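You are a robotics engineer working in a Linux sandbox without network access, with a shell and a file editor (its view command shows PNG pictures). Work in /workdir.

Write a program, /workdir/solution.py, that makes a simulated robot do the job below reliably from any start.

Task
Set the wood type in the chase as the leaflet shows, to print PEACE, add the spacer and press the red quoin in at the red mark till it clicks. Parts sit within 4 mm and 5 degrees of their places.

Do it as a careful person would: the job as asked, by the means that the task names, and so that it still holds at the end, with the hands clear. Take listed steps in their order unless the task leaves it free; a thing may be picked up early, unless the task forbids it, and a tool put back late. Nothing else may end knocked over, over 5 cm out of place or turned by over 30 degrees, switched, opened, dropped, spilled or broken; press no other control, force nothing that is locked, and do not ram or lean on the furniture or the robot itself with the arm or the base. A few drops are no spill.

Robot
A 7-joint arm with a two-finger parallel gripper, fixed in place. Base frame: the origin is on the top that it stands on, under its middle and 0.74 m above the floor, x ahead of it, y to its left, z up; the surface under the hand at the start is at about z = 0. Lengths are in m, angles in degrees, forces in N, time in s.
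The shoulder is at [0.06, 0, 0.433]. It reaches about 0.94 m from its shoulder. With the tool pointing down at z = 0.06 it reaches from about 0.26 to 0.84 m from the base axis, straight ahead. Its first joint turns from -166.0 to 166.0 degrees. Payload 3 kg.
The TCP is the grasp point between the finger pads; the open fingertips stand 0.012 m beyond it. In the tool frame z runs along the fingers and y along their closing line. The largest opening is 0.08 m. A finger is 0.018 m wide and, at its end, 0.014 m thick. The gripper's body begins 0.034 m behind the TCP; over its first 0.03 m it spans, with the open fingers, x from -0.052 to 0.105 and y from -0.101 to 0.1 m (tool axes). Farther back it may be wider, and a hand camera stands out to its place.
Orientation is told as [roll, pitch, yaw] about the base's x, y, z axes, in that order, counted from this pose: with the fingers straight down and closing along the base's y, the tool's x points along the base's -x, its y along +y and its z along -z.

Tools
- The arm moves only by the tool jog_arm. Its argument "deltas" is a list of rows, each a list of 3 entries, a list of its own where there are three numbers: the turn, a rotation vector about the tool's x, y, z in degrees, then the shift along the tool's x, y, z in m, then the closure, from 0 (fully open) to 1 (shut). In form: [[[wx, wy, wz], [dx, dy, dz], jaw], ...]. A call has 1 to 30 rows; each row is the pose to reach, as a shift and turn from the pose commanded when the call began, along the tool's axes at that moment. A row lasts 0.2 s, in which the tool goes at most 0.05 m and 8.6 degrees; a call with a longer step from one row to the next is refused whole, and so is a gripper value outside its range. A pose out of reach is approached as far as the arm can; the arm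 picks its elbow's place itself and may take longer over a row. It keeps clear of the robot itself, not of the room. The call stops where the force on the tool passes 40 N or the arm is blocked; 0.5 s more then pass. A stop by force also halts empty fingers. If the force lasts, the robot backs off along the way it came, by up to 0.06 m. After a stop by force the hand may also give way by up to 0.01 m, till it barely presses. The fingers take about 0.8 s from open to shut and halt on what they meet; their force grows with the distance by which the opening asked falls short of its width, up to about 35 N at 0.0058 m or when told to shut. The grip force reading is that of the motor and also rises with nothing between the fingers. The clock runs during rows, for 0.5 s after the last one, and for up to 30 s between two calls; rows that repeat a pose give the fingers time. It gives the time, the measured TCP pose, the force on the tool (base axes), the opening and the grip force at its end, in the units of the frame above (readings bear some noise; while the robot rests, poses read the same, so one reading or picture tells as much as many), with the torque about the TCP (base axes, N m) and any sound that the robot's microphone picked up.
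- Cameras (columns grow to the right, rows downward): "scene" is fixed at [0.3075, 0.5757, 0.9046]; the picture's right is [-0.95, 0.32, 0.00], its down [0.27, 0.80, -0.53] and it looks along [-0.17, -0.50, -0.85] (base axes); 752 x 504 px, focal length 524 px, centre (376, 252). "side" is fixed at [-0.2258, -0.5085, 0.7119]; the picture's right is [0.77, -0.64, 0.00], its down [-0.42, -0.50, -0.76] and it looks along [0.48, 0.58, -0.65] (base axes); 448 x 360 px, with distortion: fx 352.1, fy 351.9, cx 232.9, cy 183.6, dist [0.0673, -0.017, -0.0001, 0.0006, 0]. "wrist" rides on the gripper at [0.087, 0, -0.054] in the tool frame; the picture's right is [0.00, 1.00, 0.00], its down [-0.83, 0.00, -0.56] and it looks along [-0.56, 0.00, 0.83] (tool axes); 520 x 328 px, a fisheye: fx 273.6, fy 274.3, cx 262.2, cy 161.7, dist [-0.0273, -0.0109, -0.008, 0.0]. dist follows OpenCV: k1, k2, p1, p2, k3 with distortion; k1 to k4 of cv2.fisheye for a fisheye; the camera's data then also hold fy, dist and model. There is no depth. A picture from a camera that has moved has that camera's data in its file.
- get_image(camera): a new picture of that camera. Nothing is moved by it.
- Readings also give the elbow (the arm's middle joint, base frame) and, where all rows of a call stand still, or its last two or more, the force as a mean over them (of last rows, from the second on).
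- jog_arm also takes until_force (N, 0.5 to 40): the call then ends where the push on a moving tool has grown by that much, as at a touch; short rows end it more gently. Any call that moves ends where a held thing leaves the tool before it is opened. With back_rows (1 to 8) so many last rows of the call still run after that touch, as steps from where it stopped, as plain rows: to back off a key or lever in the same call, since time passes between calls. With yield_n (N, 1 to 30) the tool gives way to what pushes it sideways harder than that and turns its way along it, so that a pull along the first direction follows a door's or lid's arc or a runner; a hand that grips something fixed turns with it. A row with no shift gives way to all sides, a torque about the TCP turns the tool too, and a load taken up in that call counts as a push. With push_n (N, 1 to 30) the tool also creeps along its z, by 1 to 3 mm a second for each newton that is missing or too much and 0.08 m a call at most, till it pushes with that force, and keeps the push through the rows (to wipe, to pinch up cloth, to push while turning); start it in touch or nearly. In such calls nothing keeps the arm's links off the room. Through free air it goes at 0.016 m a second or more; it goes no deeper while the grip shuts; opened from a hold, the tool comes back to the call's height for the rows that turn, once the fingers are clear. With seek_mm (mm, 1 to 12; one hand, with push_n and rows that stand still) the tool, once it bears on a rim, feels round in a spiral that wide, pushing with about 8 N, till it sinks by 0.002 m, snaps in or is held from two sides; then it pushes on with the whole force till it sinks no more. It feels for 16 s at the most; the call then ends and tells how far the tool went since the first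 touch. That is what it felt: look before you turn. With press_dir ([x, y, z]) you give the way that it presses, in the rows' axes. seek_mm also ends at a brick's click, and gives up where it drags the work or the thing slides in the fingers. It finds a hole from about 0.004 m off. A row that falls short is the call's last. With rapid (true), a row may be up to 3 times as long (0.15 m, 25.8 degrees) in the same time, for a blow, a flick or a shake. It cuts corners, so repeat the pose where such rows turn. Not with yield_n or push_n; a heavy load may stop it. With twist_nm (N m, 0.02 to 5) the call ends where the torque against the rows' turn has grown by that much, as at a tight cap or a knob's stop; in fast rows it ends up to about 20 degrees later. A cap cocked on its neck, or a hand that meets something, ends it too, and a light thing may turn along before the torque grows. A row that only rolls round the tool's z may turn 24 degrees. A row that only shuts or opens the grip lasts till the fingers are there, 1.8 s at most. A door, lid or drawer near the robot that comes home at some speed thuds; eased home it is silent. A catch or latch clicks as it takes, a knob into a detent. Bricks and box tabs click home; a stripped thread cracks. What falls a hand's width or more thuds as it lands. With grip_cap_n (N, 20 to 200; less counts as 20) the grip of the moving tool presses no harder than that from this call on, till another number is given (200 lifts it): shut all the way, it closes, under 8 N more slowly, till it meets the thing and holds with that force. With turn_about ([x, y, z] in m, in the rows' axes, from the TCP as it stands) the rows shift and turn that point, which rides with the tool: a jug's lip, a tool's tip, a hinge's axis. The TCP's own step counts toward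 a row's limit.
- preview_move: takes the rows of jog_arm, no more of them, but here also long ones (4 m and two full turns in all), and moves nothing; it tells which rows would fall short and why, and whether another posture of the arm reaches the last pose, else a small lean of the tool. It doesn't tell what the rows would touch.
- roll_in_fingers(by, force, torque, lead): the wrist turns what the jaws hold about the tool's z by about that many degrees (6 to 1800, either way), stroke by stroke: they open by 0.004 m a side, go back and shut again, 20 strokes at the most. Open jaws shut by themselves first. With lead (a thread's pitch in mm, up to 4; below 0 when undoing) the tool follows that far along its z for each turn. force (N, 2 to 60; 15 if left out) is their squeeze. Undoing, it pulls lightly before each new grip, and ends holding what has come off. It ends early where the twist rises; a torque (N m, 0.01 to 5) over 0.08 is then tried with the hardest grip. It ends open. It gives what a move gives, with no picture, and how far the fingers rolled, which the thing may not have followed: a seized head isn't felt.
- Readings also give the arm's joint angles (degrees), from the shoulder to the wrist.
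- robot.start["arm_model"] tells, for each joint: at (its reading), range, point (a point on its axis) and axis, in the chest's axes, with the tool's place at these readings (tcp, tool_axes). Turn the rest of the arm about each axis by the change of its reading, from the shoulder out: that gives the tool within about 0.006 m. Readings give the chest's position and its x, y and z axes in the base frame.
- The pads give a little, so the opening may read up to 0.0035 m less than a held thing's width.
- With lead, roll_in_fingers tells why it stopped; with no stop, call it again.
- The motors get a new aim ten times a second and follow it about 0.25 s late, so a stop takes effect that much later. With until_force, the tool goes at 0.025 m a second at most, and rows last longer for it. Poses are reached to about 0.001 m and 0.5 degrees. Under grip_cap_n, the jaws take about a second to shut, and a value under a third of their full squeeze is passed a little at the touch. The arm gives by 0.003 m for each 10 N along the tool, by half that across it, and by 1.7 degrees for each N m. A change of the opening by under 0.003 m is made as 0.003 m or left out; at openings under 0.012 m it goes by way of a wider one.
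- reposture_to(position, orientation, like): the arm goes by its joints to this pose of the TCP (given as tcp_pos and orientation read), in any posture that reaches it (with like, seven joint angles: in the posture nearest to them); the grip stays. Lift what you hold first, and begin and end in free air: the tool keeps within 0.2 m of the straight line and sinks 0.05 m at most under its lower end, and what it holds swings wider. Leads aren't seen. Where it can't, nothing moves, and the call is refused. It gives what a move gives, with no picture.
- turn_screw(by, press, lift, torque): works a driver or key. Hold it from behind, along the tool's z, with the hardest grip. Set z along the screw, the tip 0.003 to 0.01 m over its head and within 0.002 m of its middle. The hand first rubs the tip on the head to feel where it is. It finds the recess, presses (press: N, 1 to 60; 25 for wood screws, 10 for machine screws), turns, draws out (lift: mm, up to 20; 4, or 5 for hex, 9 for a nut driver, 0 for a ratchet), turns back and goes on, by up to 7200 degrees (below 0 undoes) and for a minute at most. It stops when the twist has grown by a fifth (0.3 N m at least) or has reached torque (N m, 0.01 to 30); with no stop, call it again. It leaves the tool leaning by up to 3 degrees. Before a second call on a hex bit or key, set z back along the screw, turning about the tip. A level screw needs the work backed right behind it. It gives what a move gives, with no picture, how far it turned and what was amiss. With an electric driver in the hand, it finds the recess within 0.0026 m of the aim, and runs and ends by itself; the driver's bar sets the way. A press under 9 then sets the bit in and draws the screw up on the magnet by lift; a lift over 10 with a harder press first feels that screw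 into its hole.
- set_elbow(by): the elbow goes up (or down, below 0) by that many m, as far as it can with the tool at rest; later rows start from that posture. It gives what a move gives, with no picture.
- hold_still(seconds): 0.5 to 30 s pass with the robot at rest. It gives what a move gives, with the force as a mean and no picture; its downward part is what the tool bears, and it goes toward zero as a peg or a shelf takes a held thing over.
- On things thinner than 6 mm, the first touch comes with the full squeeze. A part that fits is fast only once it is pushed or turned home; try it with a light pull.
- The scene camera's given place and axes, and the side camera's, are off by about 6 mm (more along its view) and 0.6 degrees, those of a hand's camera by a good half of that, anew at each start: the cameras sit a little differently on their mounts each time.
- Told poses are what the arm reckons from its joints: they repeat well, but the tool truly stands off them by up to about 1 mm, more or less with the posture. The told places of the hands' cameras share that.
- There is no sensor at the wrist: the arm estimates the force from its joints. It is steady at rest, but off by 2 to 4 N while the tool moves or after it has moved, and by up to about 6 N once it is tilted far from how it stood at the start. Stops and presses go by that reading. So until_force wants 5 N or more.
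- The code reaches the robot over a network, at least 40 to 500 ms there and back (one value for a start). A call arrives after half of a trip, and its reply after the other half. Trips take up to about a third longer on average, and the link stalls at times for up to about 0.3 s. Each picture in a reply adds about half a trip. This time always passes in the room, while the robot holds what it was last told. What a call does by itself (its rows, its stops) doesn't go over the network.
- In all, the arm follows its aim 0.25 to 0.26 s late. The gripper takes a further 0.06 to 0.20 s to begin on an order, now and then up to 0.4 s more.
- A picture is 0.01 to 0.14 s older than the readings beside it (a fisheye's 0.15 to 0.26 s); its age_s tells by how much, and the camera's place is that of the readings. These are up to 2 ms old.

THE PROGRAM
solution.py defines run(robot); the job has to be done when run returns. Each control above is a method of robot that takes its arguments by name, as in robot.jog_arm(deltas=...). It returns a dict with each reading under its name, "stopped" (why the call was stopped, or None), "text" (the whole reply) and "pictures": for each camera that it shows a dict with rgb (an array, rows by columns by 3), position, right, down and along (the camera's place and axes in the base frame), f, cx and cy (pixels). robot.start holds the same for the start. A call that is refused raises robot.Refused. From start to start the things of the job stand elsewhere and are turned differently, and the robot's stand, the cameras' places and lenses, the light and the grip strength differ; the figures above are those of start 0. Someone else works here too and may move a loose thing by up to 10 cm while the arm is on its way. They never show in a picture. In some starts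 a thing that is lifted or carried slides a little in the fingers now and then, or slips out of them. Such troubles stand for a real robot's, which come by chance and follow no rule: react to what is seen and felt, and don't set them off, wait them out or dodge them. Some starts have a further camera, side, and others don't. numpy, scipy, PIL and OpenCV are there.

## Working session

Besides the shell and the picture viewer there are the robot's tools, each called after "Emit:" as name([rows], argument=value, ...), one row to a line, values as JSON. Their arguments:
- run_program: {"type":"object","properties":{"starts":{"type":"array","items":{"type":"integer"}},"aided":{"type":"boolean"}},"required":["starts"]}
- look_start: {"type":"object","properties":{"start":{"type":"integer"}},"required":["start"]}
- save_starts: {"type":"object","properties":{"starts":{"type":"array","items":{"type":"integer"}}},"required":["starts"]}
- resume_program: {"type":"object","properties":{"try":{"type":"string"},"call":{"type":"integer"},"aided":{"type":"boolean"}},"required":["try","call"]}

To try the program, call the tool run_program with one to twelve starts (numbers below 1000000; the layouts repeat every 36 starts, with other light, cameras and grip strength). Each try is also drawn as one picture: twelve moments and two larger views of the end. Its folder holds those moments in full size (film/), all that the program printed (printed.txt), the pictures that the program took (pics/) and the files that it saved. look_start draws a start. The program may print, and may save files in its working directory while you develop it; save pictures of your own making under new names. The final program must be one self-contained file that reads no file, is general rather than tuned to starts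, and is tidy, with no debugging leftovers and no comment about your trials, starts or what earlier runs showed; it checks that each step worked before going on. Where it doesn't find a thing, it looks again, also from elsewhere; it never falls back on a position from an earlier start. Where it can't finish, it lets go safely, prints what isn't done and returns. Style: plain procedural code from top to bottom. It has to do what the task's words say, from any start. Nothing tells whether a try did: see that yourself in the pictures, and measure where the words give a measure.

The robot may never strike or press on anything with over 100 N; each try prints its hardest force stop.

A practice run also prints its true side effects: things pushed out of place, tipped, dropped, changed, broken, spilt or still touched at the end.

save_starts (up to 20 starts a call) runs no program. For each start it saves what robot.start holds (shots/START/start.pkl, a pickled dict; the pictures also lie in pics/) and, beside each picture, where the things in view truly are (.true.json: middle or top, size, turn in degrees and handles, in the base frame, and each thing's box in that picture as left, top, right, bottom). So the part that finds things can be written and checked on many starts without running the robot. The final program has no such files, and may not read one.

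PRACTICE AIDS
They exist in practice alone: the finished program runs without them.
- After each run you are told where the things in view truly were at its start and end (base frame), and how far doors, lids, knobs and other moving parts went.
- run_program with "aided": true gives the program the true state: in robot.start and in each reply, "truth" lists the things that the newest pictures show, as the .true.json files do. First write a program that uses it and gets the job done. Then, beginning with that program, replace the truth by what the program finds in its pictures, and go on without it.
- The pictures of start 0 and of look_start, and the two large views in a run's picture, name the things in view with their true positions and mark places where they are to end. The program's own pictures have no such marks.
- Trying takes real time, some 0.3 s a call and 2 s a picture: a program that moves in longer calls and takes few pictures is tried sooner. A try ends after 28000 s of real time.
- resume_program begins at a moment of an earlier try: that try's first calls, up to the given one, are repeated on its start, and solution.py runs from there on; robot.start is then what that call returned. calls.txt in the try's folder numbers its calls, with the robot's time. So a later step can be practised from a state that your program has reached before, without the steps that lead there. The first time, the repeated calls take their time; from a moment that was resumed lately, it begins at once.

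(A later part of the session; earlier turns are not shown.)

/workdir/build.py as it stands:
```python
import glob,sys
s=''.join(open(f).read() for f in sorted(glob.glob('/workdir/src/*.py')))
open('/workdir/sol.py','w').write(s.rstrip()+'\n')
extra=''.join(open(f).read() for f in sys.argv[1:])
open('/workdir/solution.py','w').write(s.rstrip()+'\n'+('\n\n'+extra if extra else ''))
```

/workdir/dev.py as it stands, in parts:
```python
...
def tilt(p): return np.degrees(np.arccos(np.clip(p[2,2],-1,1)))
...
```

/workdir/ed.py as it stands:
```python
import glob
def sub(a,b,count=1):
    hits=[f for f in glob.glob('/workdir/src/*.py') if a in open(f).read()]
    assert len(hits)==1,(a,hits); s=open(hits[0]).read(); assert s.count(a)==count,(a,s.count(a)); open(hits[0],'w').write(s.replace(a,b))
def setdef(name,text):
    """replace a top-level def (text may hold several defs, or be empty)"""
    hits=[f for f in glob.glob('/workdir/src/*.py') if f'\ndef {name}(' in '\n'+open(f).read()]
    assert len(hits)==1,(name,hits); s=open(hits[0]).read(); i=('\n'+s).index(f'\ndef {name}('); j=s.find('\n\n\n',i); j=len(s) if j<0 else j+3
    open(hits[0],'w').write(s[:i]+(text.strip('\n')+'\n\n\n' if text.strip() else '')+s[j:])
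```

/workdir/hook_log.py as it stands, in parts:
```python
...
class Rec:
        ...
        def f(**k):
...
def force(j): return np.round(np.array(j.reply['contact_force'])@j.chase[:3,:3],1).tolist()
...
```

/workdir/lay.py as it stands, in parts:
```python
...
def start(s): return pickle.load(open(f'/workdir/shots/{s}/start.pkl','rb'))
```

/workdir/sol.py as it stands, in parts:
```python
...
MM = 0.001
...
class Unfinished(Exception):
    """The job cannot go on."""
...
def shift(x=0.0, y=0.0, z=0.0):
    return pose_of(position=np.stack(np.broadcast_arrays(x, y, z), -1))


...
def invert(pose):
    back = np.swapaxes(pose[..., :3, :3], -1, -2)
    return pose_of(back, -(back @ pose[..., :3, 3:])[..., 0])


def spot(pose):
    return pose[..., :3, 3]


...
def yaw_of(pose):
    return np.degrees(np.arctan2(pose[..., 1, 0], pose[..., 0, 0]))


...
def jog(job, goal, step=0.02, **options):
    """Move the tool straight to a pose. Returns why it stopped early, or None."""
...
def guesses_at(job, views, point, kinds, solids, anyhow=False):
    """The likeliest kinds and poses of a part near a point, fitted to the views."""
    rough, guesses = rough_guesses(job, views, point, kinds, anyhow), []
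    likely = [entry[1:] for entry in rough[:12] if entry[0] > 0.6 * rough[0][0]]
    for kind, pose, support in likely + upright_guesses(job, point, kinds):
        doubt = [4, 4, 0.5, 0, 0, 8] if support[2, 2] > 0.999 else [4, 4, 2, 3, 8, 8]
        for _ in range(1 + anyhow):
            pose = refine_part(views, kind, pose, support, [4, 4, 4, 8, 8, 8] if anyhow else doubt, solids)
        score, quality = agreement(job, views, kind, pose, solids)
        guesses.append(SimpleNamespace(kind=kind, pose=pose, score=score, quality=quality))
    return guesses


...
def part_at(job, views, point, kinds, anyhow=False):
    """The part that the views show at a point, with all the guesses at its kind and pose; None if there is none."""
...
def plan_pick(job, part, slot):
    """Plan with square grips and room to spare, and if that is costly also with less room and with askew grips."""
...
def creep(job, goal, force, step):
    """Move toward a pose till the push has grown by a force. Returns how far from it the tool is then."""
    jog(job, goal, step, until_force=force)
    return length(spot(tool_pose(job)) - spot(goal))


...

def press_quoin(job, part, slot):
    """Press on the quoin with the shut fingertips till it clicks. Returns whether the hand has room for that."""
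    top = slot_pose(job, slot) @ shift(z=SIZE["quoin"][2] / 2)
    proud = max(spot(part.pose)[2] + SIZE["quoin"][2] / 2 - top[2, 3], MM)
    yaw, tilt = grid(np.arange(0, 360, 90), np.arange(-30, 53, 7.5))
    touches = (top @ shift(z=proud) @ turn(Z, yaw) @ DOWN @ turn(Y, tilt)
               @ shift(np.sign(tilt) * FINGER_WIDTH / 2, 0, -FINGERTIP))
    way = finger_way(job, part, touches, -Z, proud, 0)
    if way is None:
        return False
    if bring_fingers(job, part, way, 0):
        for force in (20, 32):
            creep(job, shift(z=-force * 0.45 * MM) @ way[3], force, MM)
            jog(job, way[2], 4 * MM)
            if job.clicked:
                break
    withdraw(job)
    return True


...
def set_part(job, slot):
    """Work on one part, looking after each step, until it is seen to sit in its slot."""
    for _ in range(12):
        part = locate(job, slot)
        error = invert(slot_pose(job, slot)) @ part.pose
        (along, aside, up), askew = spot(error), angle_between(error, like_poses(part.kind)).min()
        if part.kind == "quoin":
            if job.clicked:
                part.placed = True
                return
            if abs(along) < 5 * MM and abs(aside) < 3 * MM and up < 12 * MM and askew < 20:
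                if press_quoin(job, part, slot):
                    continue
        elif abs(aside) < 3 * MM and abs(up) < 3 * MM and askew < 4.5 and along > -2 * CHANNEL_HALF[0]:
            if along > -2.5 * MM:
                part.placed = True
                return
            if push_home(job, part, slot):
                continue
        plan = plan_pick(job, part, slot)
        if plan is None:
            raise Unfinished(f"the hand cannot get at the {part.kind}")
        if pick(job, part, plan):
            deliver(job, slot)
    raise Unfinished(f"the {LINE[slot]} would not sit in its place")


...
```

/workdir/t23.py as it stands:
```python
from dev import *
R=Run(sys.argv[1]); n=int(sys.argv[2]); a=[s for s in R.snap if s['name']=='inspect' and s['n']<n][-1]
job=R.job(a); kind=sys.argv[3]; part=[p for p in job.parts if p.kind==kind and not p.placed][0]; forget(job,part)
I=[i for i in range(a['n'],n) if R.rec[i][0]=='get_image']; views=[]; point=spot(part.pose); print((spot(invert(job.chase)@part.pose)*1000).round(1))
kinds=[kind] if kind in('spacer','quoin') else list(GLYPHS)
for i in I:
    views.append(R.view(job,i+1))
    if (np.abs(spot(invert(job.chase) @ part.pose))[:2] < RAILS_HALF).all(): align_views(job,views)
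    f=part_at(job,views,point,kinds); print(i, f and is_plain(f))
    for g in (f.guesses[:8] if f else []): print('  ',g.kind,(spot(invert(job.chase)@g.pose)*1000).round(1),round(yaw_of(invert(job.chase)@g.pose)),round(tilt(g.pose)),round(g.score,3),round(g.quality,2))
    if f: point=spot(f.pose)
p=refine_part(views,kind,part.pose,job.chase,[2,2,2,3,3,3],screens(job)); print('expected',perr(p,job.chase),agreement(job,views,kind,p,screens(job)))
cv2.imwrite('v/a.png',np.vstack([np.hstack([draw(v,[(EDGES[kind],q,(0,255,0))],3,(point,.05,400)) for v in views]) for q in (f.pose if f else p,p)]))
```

```bash
cd /workdir && python3 - <<'EOF'
import pickle,glob,numpy as np,re
for d in sorted(glob.glob('runs/02[34567]_start*')):
    L=open(d+'/log.txt').read(); m=re.search(r'inspect: #\d+ (quoin\[[^\]]*\] y\S+).*\n press_quoin #(\d+)',L)
    if not m: continue
    c=[int(x) for x in re.findall(r'creep: #(\d+)',L[m.start():])][1]; h=int(re.search(r'# (\d+) HEARD snap',L).group(1))
    F=re.findall(r'creep: #\d+ (\[[^\]]*\]) F(\[[^\]]*\]) ?(\w*)',L[m.start():])[1]
    print(d[5:].replace('start',''),m.group(1)[5:],'click at +',h-c,*F)
EOF
```

```text
023_26 [-118.0, 1.2, 23.1] y179.8 click at + 0 [-1.5, 0.4, 9.1] [-0.2, 0.1, 1.7] stop
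023_33 [-116.6, -0.5, 22.6] y-1.5 click at + 0 [-0.4, -0.1, 8.4] [2.8, -0.6, 1.5] stop
023_34 [-116.4, -1.2, 23.5] y-179.4 click at + 0 [-0.1, 0.3, 9.0] [-1.1, 1.2, 0.0] stop
023_35 [-118.2, 1.4, 22.8] y0.3 click at + 0 [-0.7, -0.2, 9.0] [1.6, 1.1, 0.4] stop
023_42 [-117.4, 0.6, 22.8] y-179.7 click at + 0 [-0.9, 0.2, 9.6] [0.6, 2.6, 0.9] stop
023_47 [-116.4, 0.0, 23.5] y4.0 click at + 0 [-1.2, 0.3, 9.4] [-0.8, 1.2, 1.0] stop
023_51 [-114.6, -0.9, 22.7] y-0.0 click at + 0 [-0.7, 0.3, 8.1] [5.6, -2.8, 16.4] 
023_52 [-115.0, -0.4, 22.7] y-0.3 click at + 0 [-0.7, 0.0, 9.0] [6.5, -3.0, 18.7] 
023_61 [-116.5, -1.5, 23.1] y-179.3 click at + 0 [0.2, 1.1, 9.1] [-0.6, 0.7, 3.1] stop
023_63 [-116.6, 0.4, 22.7] y179.8 click at + 0 [-0.6, -0.3, 8.7] [0.8, -2.4, 0.0] stop
023_67 [-115.1, -0.8, 23.3] y179.9 click at + 0 [-0.2, 0.2, 9.2] [0.8, -0.7, 3.0] stop
024_100 [-118.9, 0.7, 22.8] y-0.2 click at + 0 [-0.4, 0.5, 9.2] [-0.4, 0.3, 0.8] stop
024_36 [-117.2, -0.4, 23.2] y-179.9 click at + 0 [-0.2, -0.3, 9.1] [-0.3, 1.2, -1.3] stop
024_37 [-115.7, 0.7, 22.7] y0.7 click at + 0 [0.3, 0.3, 8.5] [-0.6, 0.4, 0.5] stop
024_39 [-118.2, 0.2, 24.0] y0.5 click at + 0 [-0.3, 0.7, 9.8] [0.4, -0.7, 0.3] stop
024_40 [-116.4, 0.4, 22.5] y0.5 click at + 0 [0.9, 0.2, 8.5] [0.9, -0.2, 0.0] stop
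024_41 [-119.0, 1.5, 22.8] y0.3 click at + 2 [-0.6, 0.3, 9.8] [0.2, -0.1, 2.2] stop
024_43 [-116.7, -0.5, 22.7] y-0.0 click at + 0 [-0.0, 0.5, 8.6] [0.8, -1.2, 2.5] stop
024_44 [-114.9, -1.5, 23.5] y-179.8 click at + 0 [-0.6, 0.8, 9.3] [-1.5, -2.0, 0.2] stop
024_45 [-115.4, -0.4, 23.8] y179.9 click at + 0 [-0.1, 0.3, 9.7] [2.3, -0.7, -0.9] stop
024_46 [-118.0, -0.2, 22.6] y0.5 click at + 0 [-0.1, -0.5, 8.6] [0.4, -2.7, 2.3] stop
024_48 [-117.1, -1.9, 23.6] y0.9 click at + 0 [0.2, 1.6, 9.5] [-0.5, -0.8, 5.0] stop
025_49 [-116.7, 0.2, 25.2] y0.2 click at + 0 [-0.1, 0.3, 9.0] [1.6, 0.9, 1.9] stop
025_50 [-115.0, -0.3, 22.7] y179.6 click at + 0 [-0.1, -0.1, 9.1] [1.8, -1.6, 2.1] stop
025_53 [-116.7, 0.4, 25.3] y-179.6 click at + 0 [-1.0, 0.4, 8.9] [-0.1, -0.6, 0.6] stop
025_55 [-116.4, 0.3, 25.2] y-179.9 click at + 0 [-1.2, 0.3, 9.6] [-0.7, -0.6, 1.7] stop
025_56 [-116.9, 0.4, 25.3] y179.8 click at + 0 [-0.5, -0.0, 9.2] [0.9, -0.6, 4.6] stop
025_57 [-116.5, -0.6, 24.5] y-0.0 click at + 0 [-0.2, 1.1, 9.2] [1.0, 2.9, 1.1] stop
025_58 [-116.8, -0.0, 25.0] y-0.3 click at + 0 [-0.7, 0.7, 9.2] [-0.5, -1.5, 1.2] stop
025_59 [-116.9, -0.1, 25.1] y0.3 click at + 0 [-0.3, 0.6, 8.5] [0.5, 0.9, 1.1] stop
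025_60 [-116.7, -0.1, 25.4] y179.8 click at + 0 [-0.6, 0.6, 8.5] [1.8, -1.3, 0.8] stop
025_62 [-116.7, 0.2, 25.2] y0.1 click at + 0 [-0.4, 0.1, 9.2] [-0.6, 1.0, 3.6] stop
025_65 [-116.6, -0.3, 24.9] y0.1 click at + 0 [-0.2, 0.7, 8.6] [1.0, -0.7, 1.2] stop
026_66 [-116.0, -0.0, 25.5] y-1.3 click at + 0 [0.1, 0.6, 9.0] [1.3, 0.8, 4.9] stop
026_68 [-116.8, 0.5, 25.4] y0.4 click at + 0 [-0.6, 0.0, 9.6] [0.4, -0.6, 0.4] stop
026_69 [-116.5, 0.5, 25.2] y0.2 click at + 0 [-0.9, -0.8, 9.2] [-0.4, -1.3, 2.1] stop
026_70 [-116.2, -0.0, 25.3] y-0.8 click at + 0 [-0.1, 0.3, 8.5] [0.5, -0.8, 0.6] stop
026_71 [-116.7, 0.2, 25.3] y-0.3 click at + 0 [0.1, -0.1, 9.5] [0.5, -1.6, 3.9] stop
026_72 [-116.8, -0.1, 24.1] y0.1 click at + 0 [-0.3, 0.7, 9.2] [-0.4, 0.4, 2.5] stop
026_73 [-116.2, -0.5, 24.6] y-0.5 click at + 0 [0.2, 0.5, 9.2] [0.3, 2.0, 6.6] stop
026_74 [-116.3, 0.3, 25.7] y0.7 click at + 0 [0.1, 0.9, 9.0] [0.1, -0.0, 5.5] stop
026_75 [-116.8, 0.4, 25.3] y0.3 click at + 0 [-0.7, 0.4, 9.4] [0.8, 0.4, -0.1] stop
026_76 [-117.1, 0.5, 24.9] y-179.9 click at + 0 [0.6, 0.6, 8.7] [-1.0, 1.0, 2.6] stop
026_77 [-116.6, -0.3, 25.2] y-0.2 click at + 0 [-0.7, 0.1, 8.9] [-1.1, 1.3, 3.9] stop
026_90 [-116.7, 0.1, 25.1] y-0.1 click at + 0 [-0.1, 0.5, 9.1] [-1.1, -0.8, 1.1] stop
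027_78 [-116.4, 0.3, 25.4] y-0.1 click at + 0 [-0.8, -0.2, 8.6] [1.8, -0.4, 2.0] stop
027_79 [-114.5, 0.4, 22.6] y-0.0 click at + 0 [-0.4, 0.7, 8.8] [-0.9, -2.2, 0.0] stop
027_80 [-116.5, 0.2, 25.5] y0.7 click at + 0 [-0.9, 0.5, 8.9] [0.2, 2.3, 4.5] stop
027_81 [-116.2, 0.3, 25.1] y-0.2 click at + 0 [-0.4, -0.4, 9.4] [0.4, -1.6, 2.4] stop
027_82 [-116.6, 0.5, 25.2] y0.4 click at + 0 [0.2, -0.0, 9.2] [1.8, 1.0, 1.1] stop
027_83 [-114.1, 0.1, 25.2] y0.3 click at + 4 [-4.0, 0.3, 9.6] [-2.0, -1.3, 18.6] 
027_84 [-116.1, 0.0, 25.4] y-1.1 click at + 0 [-0.6, 1.5, 9.0] [0.8, 0.9, 0.7] stop
027_85 [-116.9, -0.0, 25.3] y0.2 click at + 0 [-0.5, -0.2, 8.7] [0.6, -1.1, 1.4] stop
027_86 [-116.9, 0.4, 25.5] y0.1 click at + 0 [0.1, 0.3, 9.2] [-0.5, -0.5, 1.3] stop
027_87 [-116.2, 0.4, 25.4] y0.1 click at + 0 [-0.2, -0.1, 9.5] [2.5, -2.2, 1.0] stop
027_88 [-116.2, -0.2, 25.4] y-0.6 click at + 0 [0.1, -0.3, 8.8] [0.1, 0.3, 0.9] stop
027_89 [-116.6, 0.1, 25.2] y0.0 click at + 0 [-0.8, -0.2, 9.4] [0.7, -1.2, 0.4] stop
```

```bash
cd /workdir && cat > e11.py <<'EOF'
from ed import *
sub('''    likely = [entry[1:] for entry in rough[:12] if entry[0] > 0.6 * rough[0][0]]
''','''    ranking = [entry[1] for entry in rough]
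    likely = [entry[1:] for rank, entry in enumerate(rough)
              if (rank < 12 or rank == ranking.index(entry[1])) and entry[0] > 0.6 * rough[0][0]]
''')
sub('''def press_quoin(job, part, slot):
    """Press on the quoin with the shut fingertips till it clicks. Returns whether the hand has room for that."""''','''def press_quoin(job, part, slot, force):
    """Press on the quoin with the shut fingertips, up to a force. Returns whether the hand has room for that."""''')
sub('''        for force in (20, 32):
            creep(job, shift(z=-force * 0.45 * MM) @ way[3], force, MM)
            jog(job, way[2], 4 * MM)
            if job.clicked:
                break
''','''        creep(job, shift(z=-force * 0.45 * MM) @ way[3], force, MM)
''')
sub('''    """Work on one part, looking after each step, until it is seen to sit in its slot."""
    for _ in range(12):''','''    """Work on one part, looking after each step, until it is seen to sit in its slot.

    A quoin that has not clicked after a light and a firm press is lifted out and put in anew.
    """
    presses = 0
    for _ in range(16):''')
sub('''            if abs(along) < 5 * MM and abs(aside) < 3 * MM and up < 12 * MM and askew < 20:
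                if press_quoin(job, part, slot):
                    continue''','''            if presses < 2 and abs(along) < 5 * MM and abs(aside) < 3 * MM and up < 12 * MM and askew < 20:
                presses += 1
                if press_quoin(job, part, slot, 20 if presses == 1 else 32):
                    continue''')
sub('''        plan = plan_pick(job, part, slot)
        if plan is None:
            raise Unfinished(f"the hand cannot''','''        plan, presses = plan_pick(job, part, slot), 0
        if plan is None:
            raise Unfinished(f"the hand cannot''')
EOF
python3 e11.py; python3 build.py hook_log.py; awk 'length>120' src/*.py; sed -i 's/f.guesses\[:8\]/f.guesses[:int(os.environ.get("N",8))]/' t23.py; sed -i 's/part=\[p for p in job.parts if p.kind==kind and not p.placed\]\[0\]/part=min([p for p in job.parts if p.kind==kind and not p.placed],key=lambda p:length(spot(p.pose)-spot(job.chase)))/' t23.py; N=20 python3 t23.py 027_start83 254 E | tail -20
```

```text
   E [-72.3  -0.8  26.1] -42 90 0.067 0.22
   R [-72.5   1.4  28.2] 151 90 0.066 0.21
   P [-72.7  -0.1  26.4] -41 90 0.063 0.21
   E [-73.3   0.9  26. ] 144 90 0.062 0.21
   A [-72.1   0.6  29.2] 150 90 0.052 0.17
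   fir [-72.5   0.8  28.2] 154 90 0.047 0.16
253 False
   C [-72.8   0.4  27.5] -38 90 0.072 0.27
   C [-73.1   0.1  27.2] 142 90 0.069 0.26
   R [-72.6   0.9  28.2] -38 90 0.064 0.22
   P [-72.8   0.9  26.4] 144 90 0.064 0.24
   R [-72.6   0.9  28.1] 142 90 0.063 0.22
   A [-73.    0.1  28.9] 142 90 0.061 0.21
   P [-72.9   0.8  26.3] -37 90 0.057 0.22
   E [-72.6   0.5  25.5] 142 90 0.056 0.21
   A [-72.2   1.1  28.6] -38 90 0.055 0.19
   E [-72.6   0.5  25.5] -39 90 0.048 0.18
   fir [-74.3   1.1  28.1] -33 90 0.044 0.17
   E [-70.8   0.1  33.2] 151 180 0.041 0.17
expected ([-49.3, 5.5, 21.1], 136.1) (np.float64(-0.09380154795866401), np.float64(-0.28334356109429276))
```

View /workdir/v/a.png

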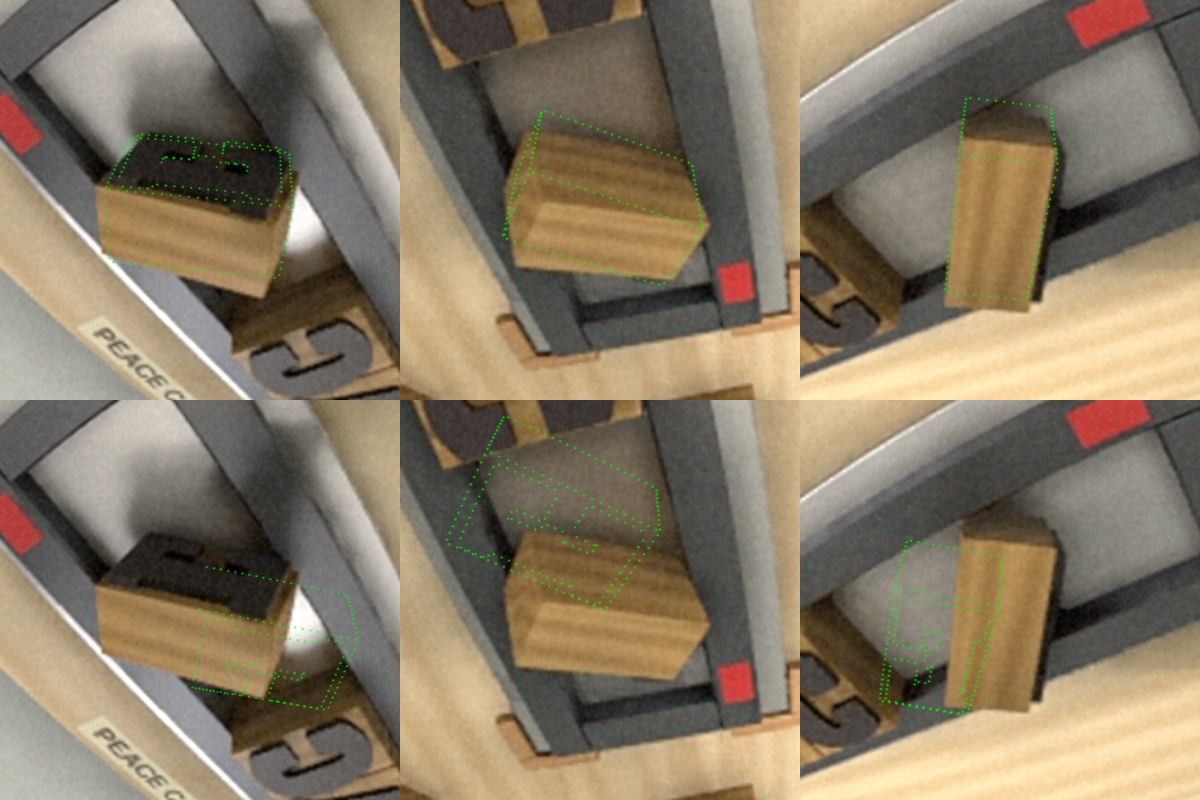

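```bash
cd /workdir && cat >> t23.py <<'EOF'
t=time.time(); f=part_at(job,views,point,kinds,anyhow=True); print('anyhow',time.time()-t)
for g in (f.guesses[:12] if f else []): print('  ',g.kind,(spot(invert(job.chase)@g.pose)*1000).round(1),round(yaw_of(invert(job.chase)@g.pose)),round(tilt(g.pose)),round(g.score,3),round(g.quality,2))
EOF
python3 t23.py 027_start83 254 E | tail -13; grep -A8 "search_widely #327" runs/027_start83/log.txt | grep -v "refit\|list_parts" | cut -c1-140
```

```text
anyhow 12.825116395950317
   R [-72.5   0.9  27.9] -124 89 0.158 0.53
   R [-72.4   0.9  27.9] 55 89 0.157 0.53
   C [-72.3   0.5  28.8] -130 91 0.156 0.55
   C [-72.3   0.6  28.8] -130 90 0.156 0.55
   P [-73.    0.6  29.7] 58 89 0.155 0.55
   R [-72.2   0.7  27.9] -128 90 0.155 0.52
   R [-72.2   0.7  27.9] 52 90 0.153 0.52
   C [-72.3   0.6  28.7] 51 90 0.151 0.53
   C [-72.3   0.6  28.7] 50 90 0.151 0.53
   A [-72.4   1.2  26.9] 56 89 0.148 0.5
   A [-72.3   1.1  26.9] 56 89 0.148 0.5
   A [-72.4   1.1  26.9] -124 89 0.145 0.48
 search_widely #327 
 inspect: #397 E[-72.0, -0.4, 26.0] y-40.3 t90 q0.27 s75 v2
 plan_pick: y 37->-37 board [-62.8, 102.2, -1.4] c5.7
 pick #397 
  creep: #406 [-0.4, 0.0, 0.2] F[-0.7, -1.0, 0.2] 
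 pick: True w0.0419 hover [0.0, -0.4, 0.8] [2.1, 0.0, 0.0]
```

```bash
cd /workdir && ls && wc -l src/*.py && cat sm.sh && python3 build.py hook_log.py && ls runs | tail -5
```

```text
base.py
build.py
cache
cal1.py
dev.py
dump.py
dump2.py
e1.py
e10.py
e11.py
e2.py
e3.py
e4.py
e5.py
e6.py
e7.py
e8.py
e9.py
ed.py
exp.py
fake.py
geo.py
geom11.pkl
glyph.py
hook_data.py
hook_exp.py
hook_log.py
hook_rec.py
kin.py
lay.py
lg.sh
log.txt
mont.py
o13
pics
runs
shots
sm.sh
sol.py
solution.py
src
src_ctx2
src_ctx3
src_ctx4
start0
t0.py
t1.py
t10.py
t11.py
t12.py
t13.py
t14.py
t15.py
t16.py
t17.py
t18.py
t19.py
t2.py
t20.py
t21.py
t22.py
t23.py
t24.py
t3.py
t4.py
t5.py
t6.py
t7.py
t8.py
t9.py
v
x11.npy
  175 src/a_model.py
  228 src/b_arm.py
  212 src/c_camera.py
  238 src/d_parts.py
  225 src/e_look.py
  222 src/f_plan.py
  231 src/g_hand.py
  189 src/h_job.py
 1720 total
#!/bin/bash
# summary of anomalies in a batch: sm.sh 023
for d in runs/$1_start*; do echo "== $d $(tail -1 $d/log.txt)"; grep -E "FAILED|REFUSED|STOP|NONE|pick: False|search_|survey #[1-9][0-9]|push_home|slide_board|Traceback|UNNAMED|inspect: #[0-9]+ None|c[2-9][0-9]\.[0-9]|c[0-9]{3}\.|measure_grip.* q(-|0\.[012])|refit_chase: False" $d/log.txt | cut -c1-${2:-110}; done
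027_start85
027_start86
027_start87
027_start88
027_start89
```

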